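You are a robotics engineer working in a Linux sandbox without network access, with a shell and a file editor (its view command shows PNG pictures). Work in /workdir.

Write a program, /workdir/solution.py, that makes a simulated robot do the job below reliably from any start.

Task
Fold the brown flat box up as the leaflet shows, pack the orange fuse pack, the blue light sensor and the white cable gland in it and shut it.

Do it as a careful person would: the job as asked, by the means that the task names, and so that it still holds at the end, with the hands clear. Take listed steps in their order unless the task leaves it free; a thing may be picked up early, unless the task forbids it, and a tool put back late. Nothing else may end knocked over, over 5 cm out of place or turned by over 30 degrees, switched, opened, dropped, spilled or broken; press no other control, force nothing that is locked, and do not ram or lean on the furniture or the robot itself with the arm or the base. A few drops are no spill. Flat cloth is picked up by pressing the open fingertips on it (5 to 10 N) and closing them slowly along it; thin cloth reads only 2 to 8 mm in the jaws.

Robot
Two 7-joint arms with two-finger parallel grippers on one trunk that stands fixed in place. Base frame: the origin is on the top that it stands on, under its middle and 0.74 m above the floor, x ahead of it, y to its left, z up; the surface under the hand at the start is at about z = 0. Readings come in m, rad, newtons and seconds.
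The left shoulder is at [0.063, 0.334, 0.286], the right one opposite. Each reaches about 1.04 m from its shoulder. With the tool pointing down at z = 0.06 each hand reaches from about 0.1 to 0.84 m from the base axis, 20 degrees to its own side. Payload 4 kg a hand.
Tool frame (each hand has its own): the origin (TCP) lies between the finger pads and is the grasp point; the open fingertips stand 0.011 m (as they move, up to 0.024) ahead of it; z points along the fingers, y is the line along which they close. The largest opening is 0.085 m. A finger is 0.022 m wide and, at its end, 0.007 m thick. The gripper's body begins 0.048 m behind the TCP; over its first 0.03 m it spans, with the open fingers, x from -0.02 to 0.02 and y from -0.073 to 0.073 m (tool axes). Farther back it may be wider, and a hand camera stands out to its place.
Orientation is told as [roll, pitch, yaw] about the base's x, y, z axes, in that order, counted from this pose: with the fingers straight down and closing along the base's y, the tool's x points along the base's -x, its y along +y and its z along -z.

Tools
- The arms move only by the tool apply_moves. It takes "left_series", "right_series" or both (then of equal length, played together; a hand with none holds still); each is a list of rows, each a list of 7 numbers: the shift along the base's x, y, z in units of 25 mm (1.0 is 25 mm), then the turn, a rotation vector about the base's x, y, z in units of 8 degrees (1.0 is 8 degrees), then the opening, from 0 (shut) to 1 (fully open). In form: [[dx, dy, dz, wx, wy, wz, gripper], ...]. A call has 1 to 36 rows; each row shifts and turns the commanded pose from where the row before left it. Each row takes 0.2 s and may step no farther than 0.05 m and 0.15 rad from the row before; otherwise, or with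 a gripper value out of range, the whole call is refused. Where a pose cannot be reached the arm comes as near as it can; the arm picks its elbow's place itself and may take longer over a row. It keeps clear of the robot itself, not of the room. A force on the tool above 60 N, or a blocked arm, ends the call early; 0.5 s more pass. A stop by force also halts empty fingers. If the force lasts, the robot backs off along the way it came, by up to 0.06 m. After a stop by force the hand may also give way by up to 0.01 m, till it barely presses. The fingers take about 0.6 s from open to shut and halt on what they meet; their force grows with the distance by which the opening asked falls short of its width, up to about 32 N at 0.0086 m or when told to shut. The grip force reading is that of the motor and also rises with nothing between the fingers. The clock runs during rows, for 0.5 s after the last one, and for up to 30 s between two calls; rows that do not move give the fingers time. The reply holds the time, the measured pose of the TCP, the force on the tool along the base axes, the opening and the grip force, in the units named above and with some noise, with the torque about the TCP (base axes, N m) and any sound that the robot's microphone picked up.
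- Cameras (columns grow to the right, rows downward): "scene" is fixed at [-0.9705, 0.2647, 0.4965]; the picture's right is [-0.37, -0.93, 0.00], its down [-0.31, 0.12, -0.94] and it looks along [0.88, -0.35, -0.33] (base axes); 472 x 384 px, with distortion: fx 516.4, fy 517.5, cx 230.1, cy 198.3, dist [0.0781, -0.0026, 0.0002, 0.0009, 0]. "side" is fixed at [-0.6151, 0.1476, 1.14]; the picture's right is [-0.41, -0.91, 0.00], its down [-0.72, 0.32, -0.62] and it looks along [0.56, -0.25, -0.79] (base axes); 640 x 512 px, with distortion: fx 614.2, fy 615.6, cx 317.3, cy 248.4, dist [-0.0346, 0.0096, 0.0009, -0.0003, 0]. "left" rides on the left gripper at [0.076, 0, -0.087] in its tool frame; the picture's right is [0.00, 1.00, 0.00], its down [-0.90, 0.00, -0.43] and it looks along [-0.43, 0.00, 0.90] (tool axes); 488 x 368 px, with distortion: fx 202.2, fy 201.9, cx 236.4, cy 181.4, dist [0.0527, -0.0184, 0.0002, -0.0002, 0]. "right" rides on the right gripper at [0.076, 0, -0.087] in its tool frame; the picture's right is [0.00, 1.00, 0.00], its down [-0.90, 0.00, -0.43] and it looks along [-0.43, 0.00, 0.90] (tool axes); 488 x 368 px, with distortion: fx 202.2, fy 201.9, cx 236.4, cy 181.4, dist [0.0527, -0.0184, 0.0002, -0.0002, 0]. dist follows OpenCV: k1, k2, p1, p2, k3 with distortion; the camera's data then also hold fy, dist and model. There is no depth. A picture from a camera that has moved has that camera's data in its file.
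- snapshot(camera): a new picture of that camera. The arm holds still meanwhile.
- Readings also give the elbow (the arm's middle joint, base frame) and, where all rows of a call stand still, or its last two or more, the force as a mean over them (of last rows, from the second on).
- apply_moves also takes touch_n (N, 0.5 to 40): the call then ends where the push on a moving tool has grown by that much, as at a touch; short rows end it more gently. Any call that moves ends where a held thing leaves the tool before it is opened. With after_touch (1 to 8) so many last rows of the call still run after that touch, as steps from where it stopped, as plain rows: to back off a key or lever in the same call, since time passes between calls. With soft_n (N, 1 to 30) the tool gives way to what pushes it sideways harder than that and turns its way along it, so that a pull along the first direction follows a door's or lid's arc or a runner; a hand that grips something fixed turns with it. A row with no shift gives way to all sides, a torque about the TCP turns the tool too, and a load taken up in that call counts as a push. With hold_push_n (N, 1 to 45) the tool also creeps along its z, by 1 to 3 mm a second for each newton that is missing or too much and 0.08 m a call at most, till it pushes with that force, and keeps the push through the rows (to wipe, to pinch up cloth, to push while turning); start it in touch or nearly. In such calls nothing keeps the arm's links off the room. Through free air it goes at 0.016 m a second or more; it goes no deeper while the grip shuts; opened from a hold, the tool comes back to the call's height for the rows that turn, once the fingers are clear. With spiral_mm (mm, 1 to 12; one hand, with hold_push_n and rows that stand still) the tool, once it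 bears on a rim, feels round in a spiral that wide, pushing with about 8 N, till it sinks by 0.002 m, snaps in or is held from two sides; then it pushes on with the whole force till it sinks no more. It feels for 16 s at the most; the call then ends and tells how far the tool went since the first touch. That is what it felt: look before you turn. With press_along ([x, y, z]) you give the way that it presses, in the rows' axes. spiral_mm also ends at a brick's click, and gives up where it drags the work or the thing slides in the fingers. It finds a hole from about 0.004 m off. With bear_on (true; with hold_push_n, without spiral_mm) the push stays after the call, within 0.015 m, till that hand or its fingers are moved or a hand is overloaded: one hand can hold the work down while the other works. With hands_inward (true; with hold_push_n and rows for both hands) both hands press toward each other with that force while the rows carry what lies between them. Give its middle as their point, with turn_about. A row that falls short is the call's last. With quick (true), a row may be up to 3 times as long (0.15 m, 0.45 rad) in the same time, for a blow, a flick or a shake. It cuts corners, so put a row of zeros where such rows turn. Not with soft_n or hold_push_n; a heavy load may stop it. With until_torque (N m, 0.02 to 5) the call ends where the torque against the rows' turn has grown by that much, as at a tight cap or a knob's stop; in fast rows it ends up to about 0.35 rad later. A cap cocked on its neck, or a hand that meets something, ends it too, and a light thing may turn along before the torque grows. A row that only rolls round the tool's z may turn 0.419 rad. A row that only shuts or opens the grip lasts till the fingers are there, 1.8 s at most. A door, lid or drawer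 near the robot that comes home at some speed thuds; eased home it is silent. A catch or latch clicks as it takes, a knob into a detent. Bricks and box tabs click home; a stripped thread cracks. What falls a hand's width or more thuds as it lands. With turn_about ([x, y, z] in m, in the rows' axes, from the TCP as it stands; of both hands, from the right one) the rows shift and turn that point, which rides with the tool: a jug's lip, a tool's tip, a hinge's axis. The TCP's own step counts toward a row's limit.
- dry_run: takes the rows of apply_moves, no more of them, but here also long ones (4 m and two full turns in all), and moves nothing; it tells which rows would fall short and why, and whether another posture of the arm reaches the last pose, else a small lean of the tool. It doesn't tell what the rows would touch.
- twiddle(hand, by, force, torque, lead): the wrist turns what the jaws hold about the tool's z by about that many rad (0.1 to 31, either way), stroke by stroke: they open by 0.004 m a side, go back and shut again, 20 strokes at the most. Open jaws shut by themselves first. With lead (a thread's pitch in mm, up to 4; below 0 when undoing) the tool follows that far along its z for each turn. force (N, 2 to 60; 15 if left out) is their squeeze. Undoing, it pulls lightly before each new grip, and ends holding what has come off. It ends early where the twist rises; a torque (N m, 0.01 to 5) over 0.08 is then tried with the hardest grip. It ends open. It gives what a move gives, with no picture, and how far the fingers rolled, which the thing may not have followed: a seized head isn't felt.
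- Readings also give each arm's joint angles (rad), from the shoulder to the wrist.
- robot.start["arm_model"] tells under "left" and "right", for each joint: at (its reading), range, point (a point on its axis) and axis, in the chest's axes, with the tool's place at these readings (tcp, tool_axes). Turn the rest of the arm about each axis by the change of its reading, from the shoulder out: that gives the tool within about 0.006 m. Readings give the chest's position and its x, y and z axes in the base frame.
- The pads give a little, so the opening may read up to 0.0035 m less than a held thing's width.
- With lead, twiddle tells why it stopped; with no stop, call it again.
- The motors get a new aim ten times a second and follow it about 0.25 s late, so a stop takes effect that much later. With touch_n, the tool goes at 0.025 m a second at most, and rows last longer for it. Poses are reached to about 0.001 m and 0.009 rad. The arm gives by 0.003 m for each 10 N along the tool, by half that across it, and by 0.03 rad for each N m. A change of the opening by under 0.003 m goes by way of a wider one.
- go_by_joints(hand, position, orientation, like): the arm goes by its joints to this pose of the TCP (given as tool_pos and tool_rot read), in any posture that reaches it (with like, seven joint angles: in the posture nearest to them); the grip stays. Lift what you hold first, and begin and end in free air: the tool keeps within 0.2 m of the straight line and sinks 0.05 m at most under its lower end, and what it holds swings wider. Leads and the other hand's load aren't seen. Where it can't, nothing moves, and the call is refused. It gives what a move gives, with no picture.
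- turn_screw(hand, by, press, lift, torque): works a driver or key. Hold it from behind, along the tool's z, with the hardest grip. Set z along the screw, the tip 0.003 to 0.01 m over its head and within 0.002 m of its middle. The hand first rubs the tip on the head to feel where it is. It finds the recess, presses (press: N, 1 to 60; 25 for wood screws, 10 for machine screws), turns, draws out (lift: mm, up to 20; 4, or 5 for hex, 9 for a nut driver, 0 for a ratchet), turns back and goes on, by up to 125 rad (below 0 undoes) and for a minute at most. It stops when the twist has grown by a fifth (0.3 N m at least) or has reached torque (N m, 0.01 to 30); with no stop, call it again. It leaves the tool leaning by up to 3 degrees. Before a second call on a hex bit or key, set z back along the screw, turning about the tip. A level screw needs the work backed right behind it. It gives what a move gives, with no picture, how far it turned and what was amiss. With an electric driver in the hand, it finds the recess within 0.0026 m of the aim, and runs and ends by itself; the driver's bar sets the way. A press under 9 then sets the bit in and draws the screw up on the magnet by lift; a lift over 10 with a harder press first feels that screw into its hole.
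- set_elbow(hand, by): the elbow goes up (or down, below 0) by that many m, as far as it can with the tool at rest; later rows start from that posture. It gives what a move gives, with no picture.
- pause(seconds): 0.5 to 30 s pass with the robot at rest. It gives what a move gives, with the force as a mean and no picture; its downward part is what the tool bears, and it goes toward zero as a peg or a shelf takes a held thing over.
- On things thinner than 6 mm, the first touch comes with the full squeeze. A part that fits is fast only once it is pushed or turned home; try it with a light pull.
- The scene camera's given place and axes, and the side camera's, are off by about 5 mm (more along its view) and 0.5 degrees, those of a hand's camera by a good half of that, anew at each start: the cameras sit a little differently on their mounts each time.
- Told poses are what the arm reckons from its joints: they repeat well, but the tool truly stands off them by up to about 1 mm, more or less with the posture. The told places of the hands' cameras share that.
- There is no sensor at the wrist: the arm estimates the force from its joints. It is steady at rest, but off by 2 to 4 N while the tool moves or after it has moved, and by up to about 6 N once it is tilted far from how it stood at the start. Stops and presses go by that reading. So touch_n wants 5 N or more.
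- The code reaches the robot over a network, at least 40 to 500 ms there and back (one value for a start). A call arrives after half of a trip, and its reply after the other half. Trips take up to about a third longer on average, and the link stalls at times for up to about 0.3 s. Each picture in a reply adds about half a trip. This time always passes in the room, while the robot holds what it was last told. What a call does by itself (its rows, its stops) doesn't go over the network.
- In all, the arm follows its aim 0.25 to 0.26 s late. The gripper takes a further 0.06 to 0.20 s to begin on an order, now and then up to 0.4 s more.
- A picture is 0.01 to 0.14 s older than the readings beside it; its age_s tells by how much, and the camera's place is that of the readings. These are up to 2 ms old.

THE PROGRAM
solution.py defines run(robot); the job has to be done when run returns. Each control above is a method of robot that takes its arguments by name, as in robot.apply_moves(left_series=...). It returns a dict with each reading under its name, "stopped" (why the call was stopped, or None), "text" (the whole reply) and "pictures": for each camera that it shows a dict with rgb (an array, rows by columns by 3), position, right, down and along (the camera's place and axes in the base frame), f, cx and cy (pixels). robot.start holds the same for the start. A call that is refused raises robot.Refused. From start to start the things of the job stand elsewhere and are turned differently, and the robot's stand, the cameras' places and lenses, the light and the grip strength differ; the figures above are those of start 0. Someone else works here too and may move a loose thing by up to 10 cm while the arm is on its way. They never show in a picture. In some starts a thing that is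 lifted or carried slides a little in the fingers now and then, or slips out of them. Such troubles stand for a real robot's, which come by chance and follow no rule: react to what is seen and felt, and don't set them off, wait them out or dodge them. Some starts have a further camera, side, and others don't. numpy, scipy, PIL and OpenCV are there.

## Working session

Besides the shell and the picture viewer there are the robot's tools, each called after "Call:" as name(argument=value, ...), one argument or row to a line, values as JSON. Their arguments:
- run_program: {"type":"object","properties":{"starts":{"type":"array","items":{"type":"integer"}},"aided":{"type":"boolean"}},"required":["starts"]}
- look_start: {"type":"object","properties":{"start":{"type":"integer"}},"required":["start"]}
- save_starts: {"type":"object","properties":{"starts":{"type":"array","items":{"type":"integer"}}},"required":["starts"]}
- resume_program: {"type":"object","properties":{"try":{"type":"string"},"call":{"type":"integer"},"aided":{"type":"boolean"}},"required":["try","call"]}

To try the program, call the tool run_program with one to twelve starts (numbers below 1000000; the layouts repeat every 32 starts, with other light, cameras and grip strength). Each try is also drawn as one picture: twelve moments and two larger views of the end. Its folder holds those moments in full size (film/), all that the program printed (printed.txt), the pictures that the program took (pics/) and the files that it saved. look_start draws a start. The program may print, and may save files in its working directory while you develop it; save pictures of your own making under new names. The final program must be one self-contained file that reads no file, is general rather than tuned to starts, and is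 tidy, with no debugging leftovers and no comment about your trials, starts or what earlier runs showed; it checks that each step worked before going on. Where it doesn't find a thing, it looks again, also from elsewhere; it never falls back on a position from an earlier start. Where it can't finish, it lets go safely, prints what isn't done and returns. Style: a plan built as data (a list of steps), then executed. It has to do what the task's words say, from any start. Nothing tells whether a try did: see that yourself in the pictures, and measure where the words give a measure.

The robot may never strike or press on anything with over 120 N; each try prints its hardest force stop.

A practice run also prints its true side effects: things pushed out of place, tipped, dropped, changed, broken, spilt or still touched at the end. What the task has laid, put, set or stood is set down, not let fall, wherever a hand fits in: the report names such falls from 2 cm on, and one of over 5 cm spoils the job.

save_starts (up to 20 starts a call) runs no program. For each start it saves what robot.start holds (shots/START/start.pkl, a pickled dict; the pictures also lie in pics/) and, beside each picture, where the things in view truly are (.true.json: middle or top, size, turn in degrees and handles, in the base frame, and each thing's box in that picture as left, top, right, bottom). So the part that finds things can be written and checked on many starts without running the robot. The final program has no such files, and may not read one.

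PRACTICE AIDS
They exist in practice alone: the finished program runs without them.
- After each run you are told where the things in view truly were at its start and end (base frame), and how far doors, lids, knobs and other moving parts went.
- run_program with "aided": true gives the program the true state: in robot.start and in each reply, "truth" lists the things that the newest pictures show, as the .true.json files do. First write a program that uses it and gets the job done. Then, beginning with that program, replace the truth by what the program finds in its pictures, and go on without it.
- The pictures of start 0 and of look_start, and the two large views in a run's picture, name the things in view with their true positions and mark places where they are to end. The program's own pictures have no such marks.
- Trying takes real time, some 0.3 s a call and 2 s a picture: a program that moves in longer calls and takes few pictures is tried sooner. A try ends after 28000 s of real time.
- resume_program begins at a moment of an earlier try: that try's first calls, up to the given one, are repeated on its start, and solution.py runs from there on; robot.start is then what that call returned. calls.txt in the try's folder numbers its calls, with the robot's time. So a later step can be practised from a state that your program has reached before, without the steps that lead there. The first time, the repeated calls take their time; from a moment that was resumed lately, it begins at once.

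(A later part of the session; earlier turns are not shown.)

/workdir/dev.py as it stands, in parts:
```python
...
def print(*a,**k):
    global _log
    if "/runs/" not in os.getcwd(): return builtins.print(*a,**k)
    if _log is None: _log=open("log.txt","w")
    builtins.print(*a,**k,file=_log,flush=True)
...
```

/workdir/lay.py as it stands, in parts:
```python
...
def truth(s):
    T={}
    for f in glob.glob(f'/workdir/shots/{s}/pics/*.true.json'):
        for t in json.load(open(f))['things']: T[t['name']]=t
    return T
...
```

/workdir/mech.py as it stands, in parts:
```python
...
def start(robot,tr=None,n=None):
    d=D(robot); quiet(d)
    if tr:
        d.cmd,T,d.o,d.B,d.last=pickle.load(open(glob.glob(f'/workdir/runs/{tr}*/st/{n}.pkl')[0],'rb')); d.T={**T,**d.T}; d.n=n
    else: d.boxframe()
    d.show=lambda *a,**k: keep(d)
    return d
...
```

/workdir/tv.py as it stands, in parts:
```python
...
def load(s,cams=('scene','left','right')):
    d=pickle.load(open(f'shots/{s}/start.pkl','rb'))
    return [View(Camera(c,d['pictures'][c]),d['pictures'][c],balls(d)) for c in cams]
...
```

```bash
cd /workdir && cat lay.py && python3 lay.py && cat sheet lastlog && cat shots/14/pics/000_scene.true.json | head -c 5000; ls shots/14 shots/14/pics
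```

```text
import json,glob,pickle,numpy as np
def truth(s):
    T={}
    for f in glob.glob(f'/workdir/shots/{s}/pics/*.true.json'):
        for t in json.load(open(f))['things']: T[t['name']]=t
    return T
if __name__=='__main__':
  for s in range(32):
    T=truth(s); o=f'{s:2d}'
    for n in ('brown flat box','leaflet','orange fuse pack','blue light sensor','white cable gland'):
        t=T.get(n)
        if t is None: o+=' |      --       '; continue
        x,y=t['centre'][:2]; o+=f" | {(x-y)/2**.5*100:3.0f} {(x+y)/2**.5*100:3.0f} {t['yaw']:5.0f}"
    print(o)
 0 |  20   1    80 |  21  34   -47 |  64  -1  -142 |  51 -13   -65 |  55  -5   -54
 1 |  44 -13    42 |  52  31   -40 |  72 -15   144 |  66  -6  -157 |  78   5   -26
 2 |  47  -5    41 |  33  26   -38 |  81 -20   135 |  83   7    -9 |  68   5    10
 3 |  43   3    70 |  33  31   -32 |  54 -20   -79 |  74 -12  -159 |  70  -2   -52
 4 |  49  -8    79 |  40  29   -62 |  76 -18   160 |  67   8    75 |  73  -6     7
 5 | -10  12     8 |   1  45   -89 |  17   8  -150 |  11  -9  -140 |  19  -5   -98
 6 |  46  -7    56 |  53  27   -55 |  86  -2  -125 |  76 -13    73 |  74  -0   -26
 7 |  44 -10    59 |  41  22   -50 |  84   9  -178 |  90 -17   -86 |  77   3   -37
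 8 |  22   1  -178 |      --        |  -7  18   -92 |   6  23    72 |      --       
 9 |  34  -3    44 |  30  26   -54 |  62 -19  -123 |  67 -10   -99 |  56   0   -42
10 |  47  -7    72 |  29  22   -39 |  74  -8   -48 |  73  10   -65 |  63   8    -9
11 |  44 -10    28 |  28  24   -25 |  81 -18   169 |  71 -12    55 |  62   8    -6
12 |  48  -5    25 |  41  30   -39 |  75 -12    34 |  62  13   -62 |  74   8   -38
13 |  28  -1    44 |  14  26   -38 |  58 -12    84 |  54 -20   -26 |  58   2   -33
14 |  51  -5    43 |  44  28   -39 |  80  -2   122 |  77 -11   -83 |  71  12   -51
15 |  45  -5    57 |  39  28   -35 |  76  14    48 |  74 -16  -105 |  72  -8   -66
16 |  56  -5    69 |  44  26   -36 |  83   6    68 |  73  15     5 |  74  -9   -41
17 |  45  -6    64 |  46  31   -45 |  82   8  -157 |  74  -4   136 |  65   9    -5
18 |  47  -7    70 |  44  31   -43 |  83 -11   132 |  67   3    19 |  75   8    -1
19 |  38  -2    43 |  22  28   -26 |  65 -11   100 |  62  13   116 |  67   4   -22
20 |  48  -7    18 |  42  29   -59 |  78  -6  -147 |  83   3   -38 |  69  -0   -65
21 |  14  12  -177 |      --        |   1  36   -97 |  -2  46   -70 |  -2  25   142
22 |  28   2  -179 |      --        |   8  20   -15 |  -0  35  -128 |  -3  24   135
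23 |  50  -5    59 |  32  24   -47 |  79 -13    29 |  64 -19    59 |  71   7   -48
24 |  45  -5    24 |  49  29   -56 |  73  -7    10 |  85  -4    23 |  78   0   -41
25 |  54   1    49 |  53  28   -44 |  65 -19    94 |  83 -15  -156 |  78   7   -40
26 |  45  -8    24 |  48  33   -49 |  85   7  -156 |  86  -9    29 |  70  10   -15
27 |  55  -3    51 |  42  25   -49 |  82 -16  -172 |  63 -21  -140 |  75   3   -61
28 |  46 -11    59 |  36  25   -35 |  68  13   -12 |  70 -21   126 |  75  -1   -19
29 |  45  -5    59 |  29  31   -35 |  56  21    20 |  69 -19   114 |  72  -0   -25
30 |  44 -12    50 |  20  24   -51 |  55  13  -124 |  73  -3   174 |  64   0   -37
31 |  29   9   171 |      --        |   5  15    93 |  10  26   137 |  -0  10    66
#!/usr/bin/env python3
import sys,glob,cv2,numpy as np
# sheet [cols] [scale] [pattern] [run]
cols=int(sys.argv[1]); sc=float(sys.argv[2]); pat=sys.argv[3] if len(sys.argv)>3 else '*'
d=sys.argv[4] if len(sys.argv)>4 else sorted(glob.glob('/workdir/runs/*'))[-1]
if not d.startswith('/'): d=glob.glob(f'/workdir/runs/{d}*')[0]
fs=sorted(f for p in pat.split(',') for f in glob.glob(f'{d}/pics/{p}.png') if '/000_' not in f or p.startswith('000'))
ims=[]
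for f in fs:
    im=cv2.imread(f); im=cv2.resize(im,(int(488*sc),int(368*sc)),interpolation=cv2.INTER_CUBIC)
    cv2.putText(im,f.split('/')[-1][:-4],(4,16),0,0.55,(0,255,255),1); ims.append(im)
while len(ims)%cols: ims.append(np.zeros_like(ims[0]))
cv2.imwrite('/workdir/pics/s.png',np.vstack([np.hstack(ims[i:i+cols]) for i in range(0,len(ims),cols)])); print(d,len(fs))
#!/bin/bash
d=$(ls -d runs/* | tail -1); echo $d; sed -e "s/'//g; s/right \(side\|front\|back\|lid\)/R\1/g; s/left \(side\|front\|back\|lid\)/L\1/g; s/front ear/fe/g; s/back ear/be/g; s/lid wing/wing/g" $d/log.txt
{"time_s": 0.0, "things": [{"name": "brown flat box", "centre": [0.325, -0.393, 0.002], "size": [0.193, 0.163, 0.003], "yaw": 43.0, "tilt": 0, "foot_top_z": [0.0, 0.003], "box": [146, 214, 287, 287]}, {"name": "orange fuse pack", "centre": [0.55, -0.58, 0.009], "size": [0.062, 0.038, 0.017], "yaw": 122.0, "tilt": 0, "foot_top_z": [0.0, 0.017], "box": [337, 296, 389, 339]}, {"name": "brown flat box inside", "top": [0.323, -0.392, 0.003], "size": [0.166, 0.126], "yaw": 43.0}, {"name": "blue light sensor", "centre": [0.468, -0.624, 0.009], "size": [0.062, 0.037, 0.018], "yaw": -83.0, "tilt": 0, "foot_top_z": [0.0, 0.018], "box": [287, 313, 321, 353]}, {"name": "white cable gland", "centre": [0.588, -0.413, 0.01], "size": [0.038, 0.02, 0.023], "yaw": -51.0, "tilt": 30, "foot_top_z": [-0.005, 0.025], "box": [358, 245, 381, 263]}, {"name": "leaflet", "centre": [0.51, -0.116, 0.133], "size": [0.42, 0.193, 0.265], "yaw": -39.0, "tilt": 0, "foot_top_z": [0.0, 0.265], "box": [216, 49, 437, 234]}, {"name": "brown flat box front wall", "centre": [0.397, -0.472, 0.002], "moves": "turns", "axis": [-0.73, -0.68, 0.0], "pivot": [0.38, -0.453, 0.002], "now": -0.0, "shut_open": [90.0, 0.0], "box": [198, 247, 310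, 303]}, {"name": "brown flat box wall top", "centre": [0.417, -0.493, 0.002], "moves": "turns", "axis": [-0.73, -0.68, 0.0], "pivot": [0.415, -0.491, 0.002], "now": -0.0, "shut_open": [90.0, 0.0], "box": [219, 260, 310, 304]}, {"name": "brown flat box inner wall", "centre": [0.436, -0.514, 0.002], "handles": [[0.448, -0.527, 0.002]], "moves": "turns", "axis": [-0.73, -0.68, 0.0], "pivot": [0.419, -0.496, 0.002], "now": -0.0, "shut_open": [90.0, 0.0], "box": [222, 261, 331, 321]}, {"name": "brown flat box right front ear", "centre": [0.487, -0.39, 0.002], "handles": [[0.499, -0.409, 0.002]], "moves": "turns", "axis": [-0.73, -0.68, 0.0], "pivot": [0.468, -0.367, 0.002], "now": -0.0, "shut_open": [90.0, 0.0], "box": [288, 238, 327, 261]}, {"name": "brown flat box right side", "centre": [0.414, -0.31, 0.002], "moves": "turns", "axis": [0.68, -0.73, 0.0], "pivot": [0.396, -0.328, 0.002], "now": 0.0, "shut_open": [90.0, 0.0], "box": [233, 207, 307, 247]}, {"name": "brown flat box left front ear", "centre": [0.308, -0.555, 0.002], "handles": [[0.331, -0.565, 0.002]], "moves": "turns", "axis": [-0.73, -0.68, 0.0], "pivot": [0.287, -0.534, 0.002], "now": -0.0, "shut_open": [90.0, 0.0], "box": [170, 285, 218, 315]}, {"name": "brown flat box right back ear", "centre": [0.342, -0.232, 0.002], "handles": [[0.324, -0.219, 0.002]], "moves": "turns", "axis": [0.73, 0.68, 0.0], "pivot": [0.362, -0.253, 0.002], "now": 0.0, "shut_open": [90.0, 0.0], "box": [216, 199, 250, 214]}, {"name": "brown flat box right lid wing", "centre": [0.262, -0.161, 0.002], "handles": [[0.266, -0.142, 0.002]], "moves": "turns", "axis": [0.68, -0.73, 0.0], "pivot": [0.25, -0.177, 0.002], "now": 0.0, "shut_open": [90.0, 0.0], "box": [177, 180, 218, 205]}, {"name": "brown flat box left side", "centre": [0.235,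 -0.476, 0.002], "moves": "turns", "axis": [-0.68, 0.73, 0.0], "pivot": [0.254, -0.459, 0.002], "now": 0.0, "shut_open": [90.0, 0.0], "box": [121, 244, 197, 299]}, {"name": "brown flat box back wall", "centre": [0.252, -0.315, 0.002], "moves": "turns", "axis": [0.73, 0.68, 0.0], "pivot": [0.269, -0.333, 0.002], "now": -0.0, "shut_open": [90.0, 0.0], "box": [133, 205, 231, 244]}]}shots/14:
pics
start.pkl

shots/14/pics:
000_left.json
000_left.png
000_left.true.json
000_right.json
000_right.png
000_right.true.json
000_scene.json
000_scene.png
000_scene.true.json
000_side.json
000_side.png
000_side.true.json
```

View /workdir/start0/pics/000_side.png

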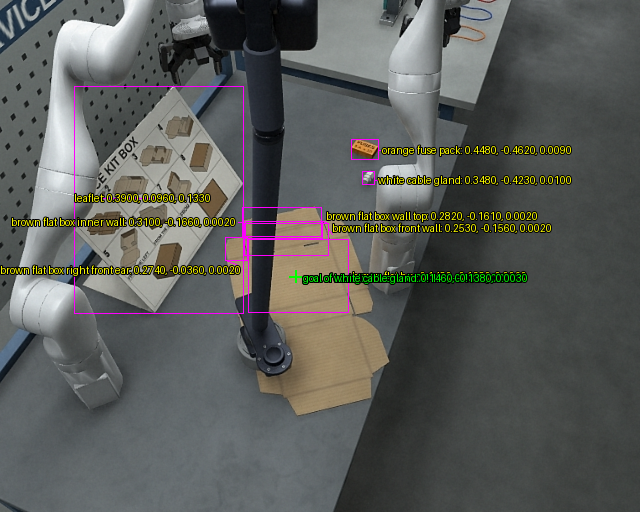

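```bash
cd /workdir && grep -h '!!' runs/*/log.txt | sed -e 's/[0-9]\+\(\.[0-9]\+\)\?/N/g' | sort | uniq -c | sort -rn | head -30 | cut -c1-420; ls runs/048*/ runs/048*/pics | head -30; python3 - <<'E'
import pickle,cv2,numpy as np,json
ims=[]
for s in range(32):
    d=pickle.load(open(f'shots/{s}/start.pkl','rb'))
    for c in ('right','left'):
        T=json.load(open(f'shots/{s}/pics/000_{c}.true.json'))['things']
        for t in T:
            if t['name'] in ('orange fuse pack','blue light sensor','white cable gland'):
                l,tp,r,b=t['box']; cx,cy=(l+r)//2,(tp+b)//2
                im=np.pad(d['pictures'][c]['rgb'],((30,30),(30,30),(0,0)))[cy:cy+60,cx:cx+60]
                if im.shape[:2]==(60,60): ims.append((t['name'],cv2.resize(im,(120,120),interpolation=cv2.INTER_CUBIC)))
ims.sort(key=lambda a:a[0]); ims=[i[1] for i in ims]; print(len(ims))
ims=ims[:60]
while len(ims)%10: ims.append(np.zeros_like(ims[0]))
cv2.imwrite('pics/s.png',np.vstack([np.hstack(ims[i:i+10]) for i in range(0,len(ims),10)])[...,::-1])
E
```

```text
     22    !! None ['stops so far: N, the hardest at N N']
     11    !! None ['left hand out of reach, approached as far as the arm can: row N (row N: the arm would meet the other arm; short by N m and N rad)']
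     10    !! None ['left hand out of reach, approached as far as the arm can: row N (row N: joint N at its end (N is at the shoulder); short by N m and N rad)']
      7    !! stopped in row N (right hand): the force on the tool passed its limit at N N (the readings are from after the stop); the commanded pose is now the measured one ['stops so far: N, the hardest at N N', 'stopped in row N (right hand): the force on the tool passed its limit at N N (the readings are from after the stop); the commanded pose is now the measured one']
      7    !! stopped in row N (left hand): the force on the tool passed its limit at N N (the readings are from after the stop); the commanded pose is now the measured one ['stops so far: N, the hardest at N N', 'stopped in row N (left hand): the force on the tool passed its limit at N N (the readings are from after the stop); the commanded pose is now the measured one']
      7    !! None ['right hand out of reach, approached as far as the arm can: row N (row N: joint N, N at its end (N is at the shoulder); short by N m and N rad)']
      6    !! stopped in row N (right hand): the held thing left the tool; the commanded pose is now the measured one ['stopped in row N (right hand): the held thing left the tool; the commanded pose is now the measured one']
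      6    !! None ['right hand out of reach, approached as far as the arm can: row N (row N: joint N at its end (N is at the shoulder); short by N m and N rad)']
      2    !! stopped in row N (right hand): the force on the tool changed by as much as was asked; the commanded pose now lies on the row's line, as far along as the tool got ["stopped in row N (right hand): the force on the tool changed by as much as was asked; the commanded pose now lies on the row's line, as far along as the tool got"]
      2    !! stopped in row N (left hand): the held thing left the tool; the commanded pose is now the measured one ['stopped in row N (left hand): the held thing left the tool; the commanded pose is now the measured one']
      2    !! None ['right hand out of reach, approached as far as the arm can: row N (row N: joint N at its end (N is at the shoulder); short by N m and N rad)', 'stops so far: N, the hardest at N N']
      1    !! stopped in row N (right hand): the force on the tool changed by as much as was asked; the commanded pose now lies on the row's line, as far along as the tool got ['stops so far: N, the hardest at N N', "stopped in row N (right hand): the force on the tool changed by as much as was asked; the commanded pose now lies on the row's line, as far along as the tool got"]
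      1    !! stopped in row N (left hand): the arm was blocked; the commanded pose is now the measured one ['stops so far: N', 'stopped in row N (left hand): the arm was blocked; the commanded pose is now the measured one']
      1    !! None ['left hand out of reach, approached as far as the arm can: row N (row N: the arm would meet the other arm; short by N m and N rad)', 'stops so far: N, the hardest at N N']
      1    !! None ['heard: click, click']
runs/048_start14/:
calls.txt
film
film.png
log.txt
pics
printed.txt
rec.pkl
solution.py
st

runs/048_start14/pics:
000_left.json
000_left.png
000_right.json
000_right.png
000_scene.json
000_scene.png
000_side.json
000_side.png
002_right.json
002_right.png

runs/048_start23/:
calls.txt
film
film.png
log.txt
pics
printed.txtTraceback (most recent call last):
  File "<stdin>", line 9, in <module>
KeyError: 'box'
```

View /workdir/pics/s.png

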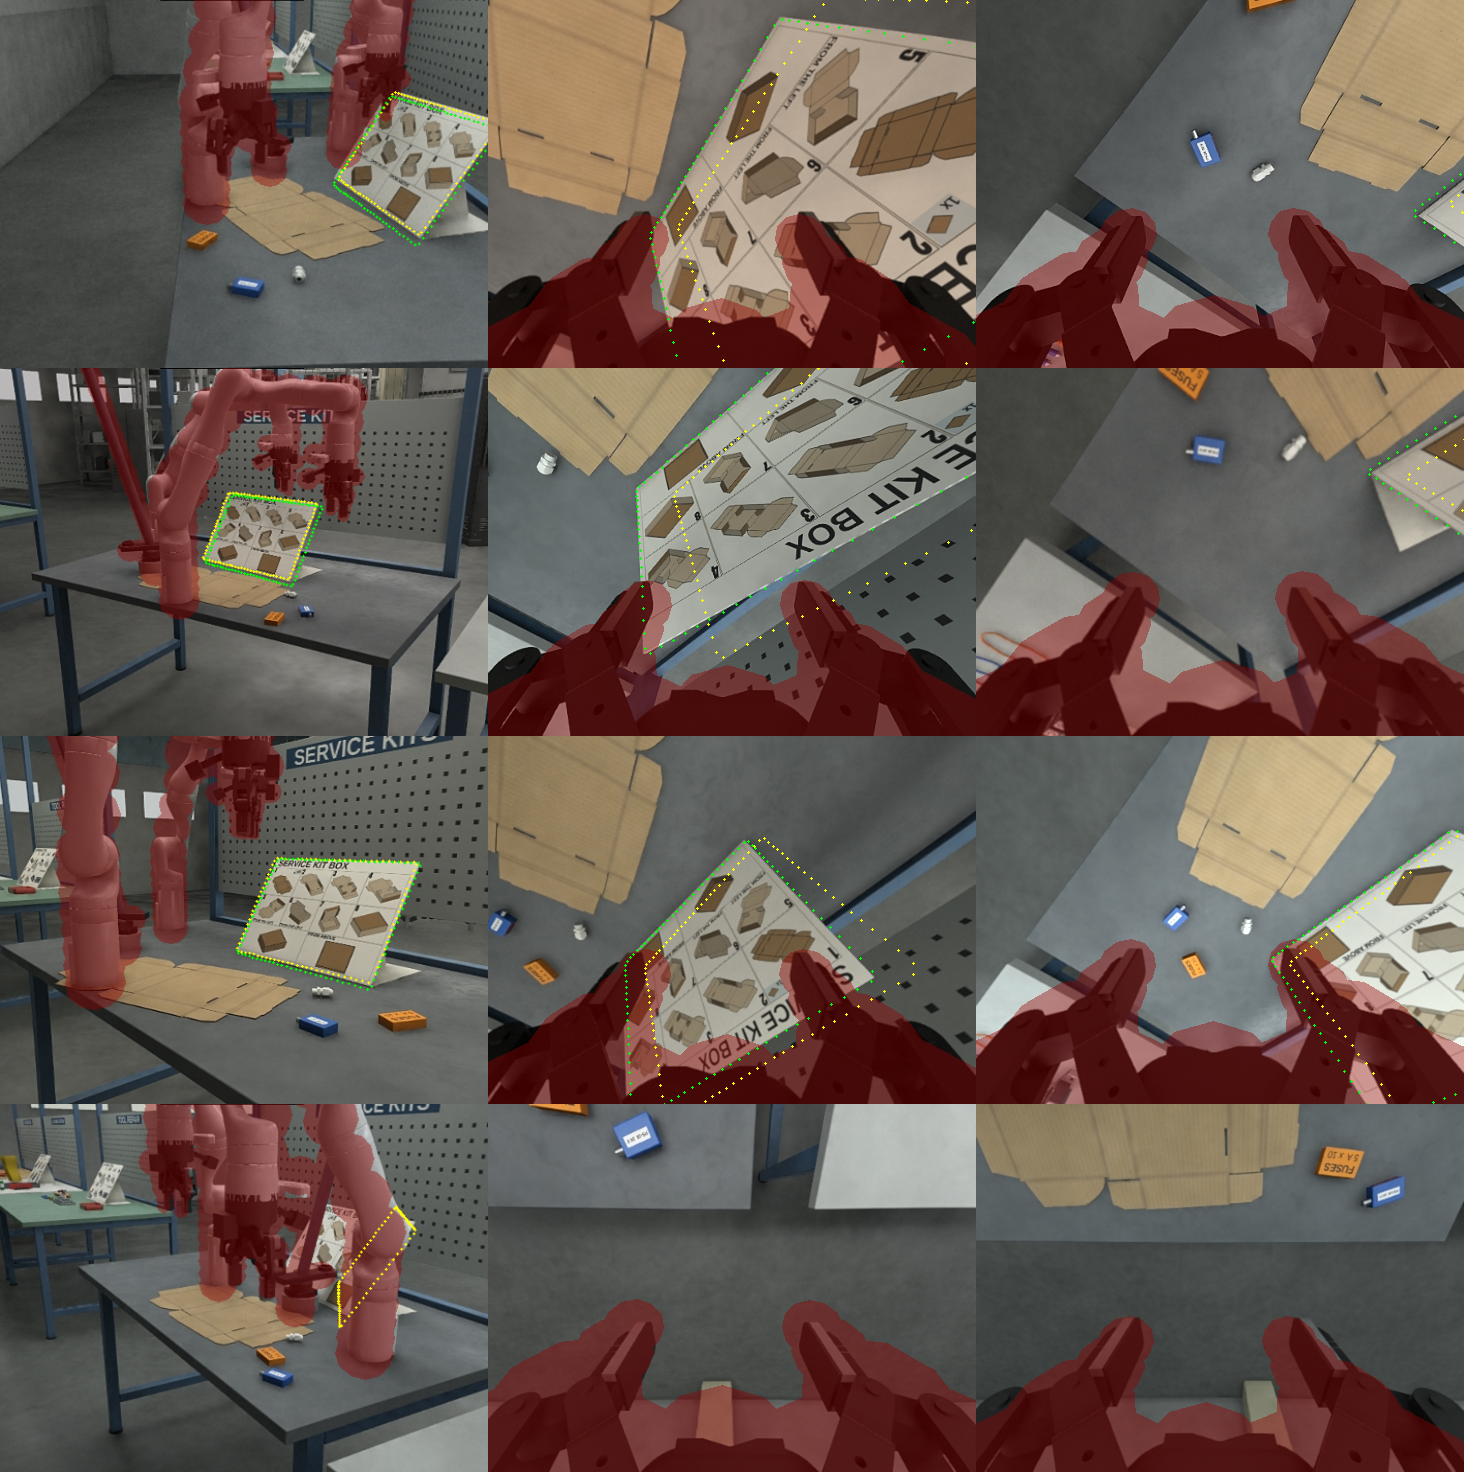

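```bash
cd /workdir && python3 - <<'E'
import pickle,cv2,numpy as np,json
from lay import truth
from collections import Counter
for n in ('orange fuse pack','blue light sensor','white cable gland','leaflet','brown flat box','brown flat box inside'):
    print(n,Counter((tuple(truth(s)[n]['size']),truth(s)[n].get('tilt')) for s in range(32) if n in truth(s)))
ims=[]
for s in range(32):
    d=pickle.load(open(f'shots/{s}/start.pkl','rb'))
    for c in ('right',):
        T=json.load(open(f'shots/{s}/pics/000_{c}.true.json'))['things']
        for t in T:
            if t['name'] in ('orange fuse pack','blue light sensor','white cable gland') and 'box' in t:
                l,tp,r,b=t['box']; cx,cy=(l+r)//2,(tp+b)//2
                im=np.pad(d['pictures'][c]['rgb'],((30,30),(30,30),(0,0)))[cy:cy+60,cx:cx+60]
                if im.shape[:2]==(60,60): ims.append((t['name'],cv2.resize(im,(120,120),interpolation=cv2.INTER_CUBIC)))
ims.sort(key=lambda a:a[0]); ims=[i[1] for i in ims]; print(len(ims))
while len(ims)%10: ims.append(np.zeros_like(ims[0]))
cv2.imwrite('pics/s.png',np.vstack([np.hstack(ims[i:i+10]) for i in range(0,len(ims),10)])[...,::-1])
E
```

```text
orange fuse pack Counter({((0.062, 0.038, 0.017), 0): 32})
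blue light sensor Counter({((0.062, 0.037, 0.018), 0): 32})
white cable gland Counter({((0.038, 0.02, 0.023), 30): 31})
leaflet Counter({((0.42, 0.193, 0.265), 0): 28})
brown flat box Counter({((0.193, 0.163, 0.003), 0): 32})
brown flat box inside Counter({((0.166, 0.126), None): 32})
82
```

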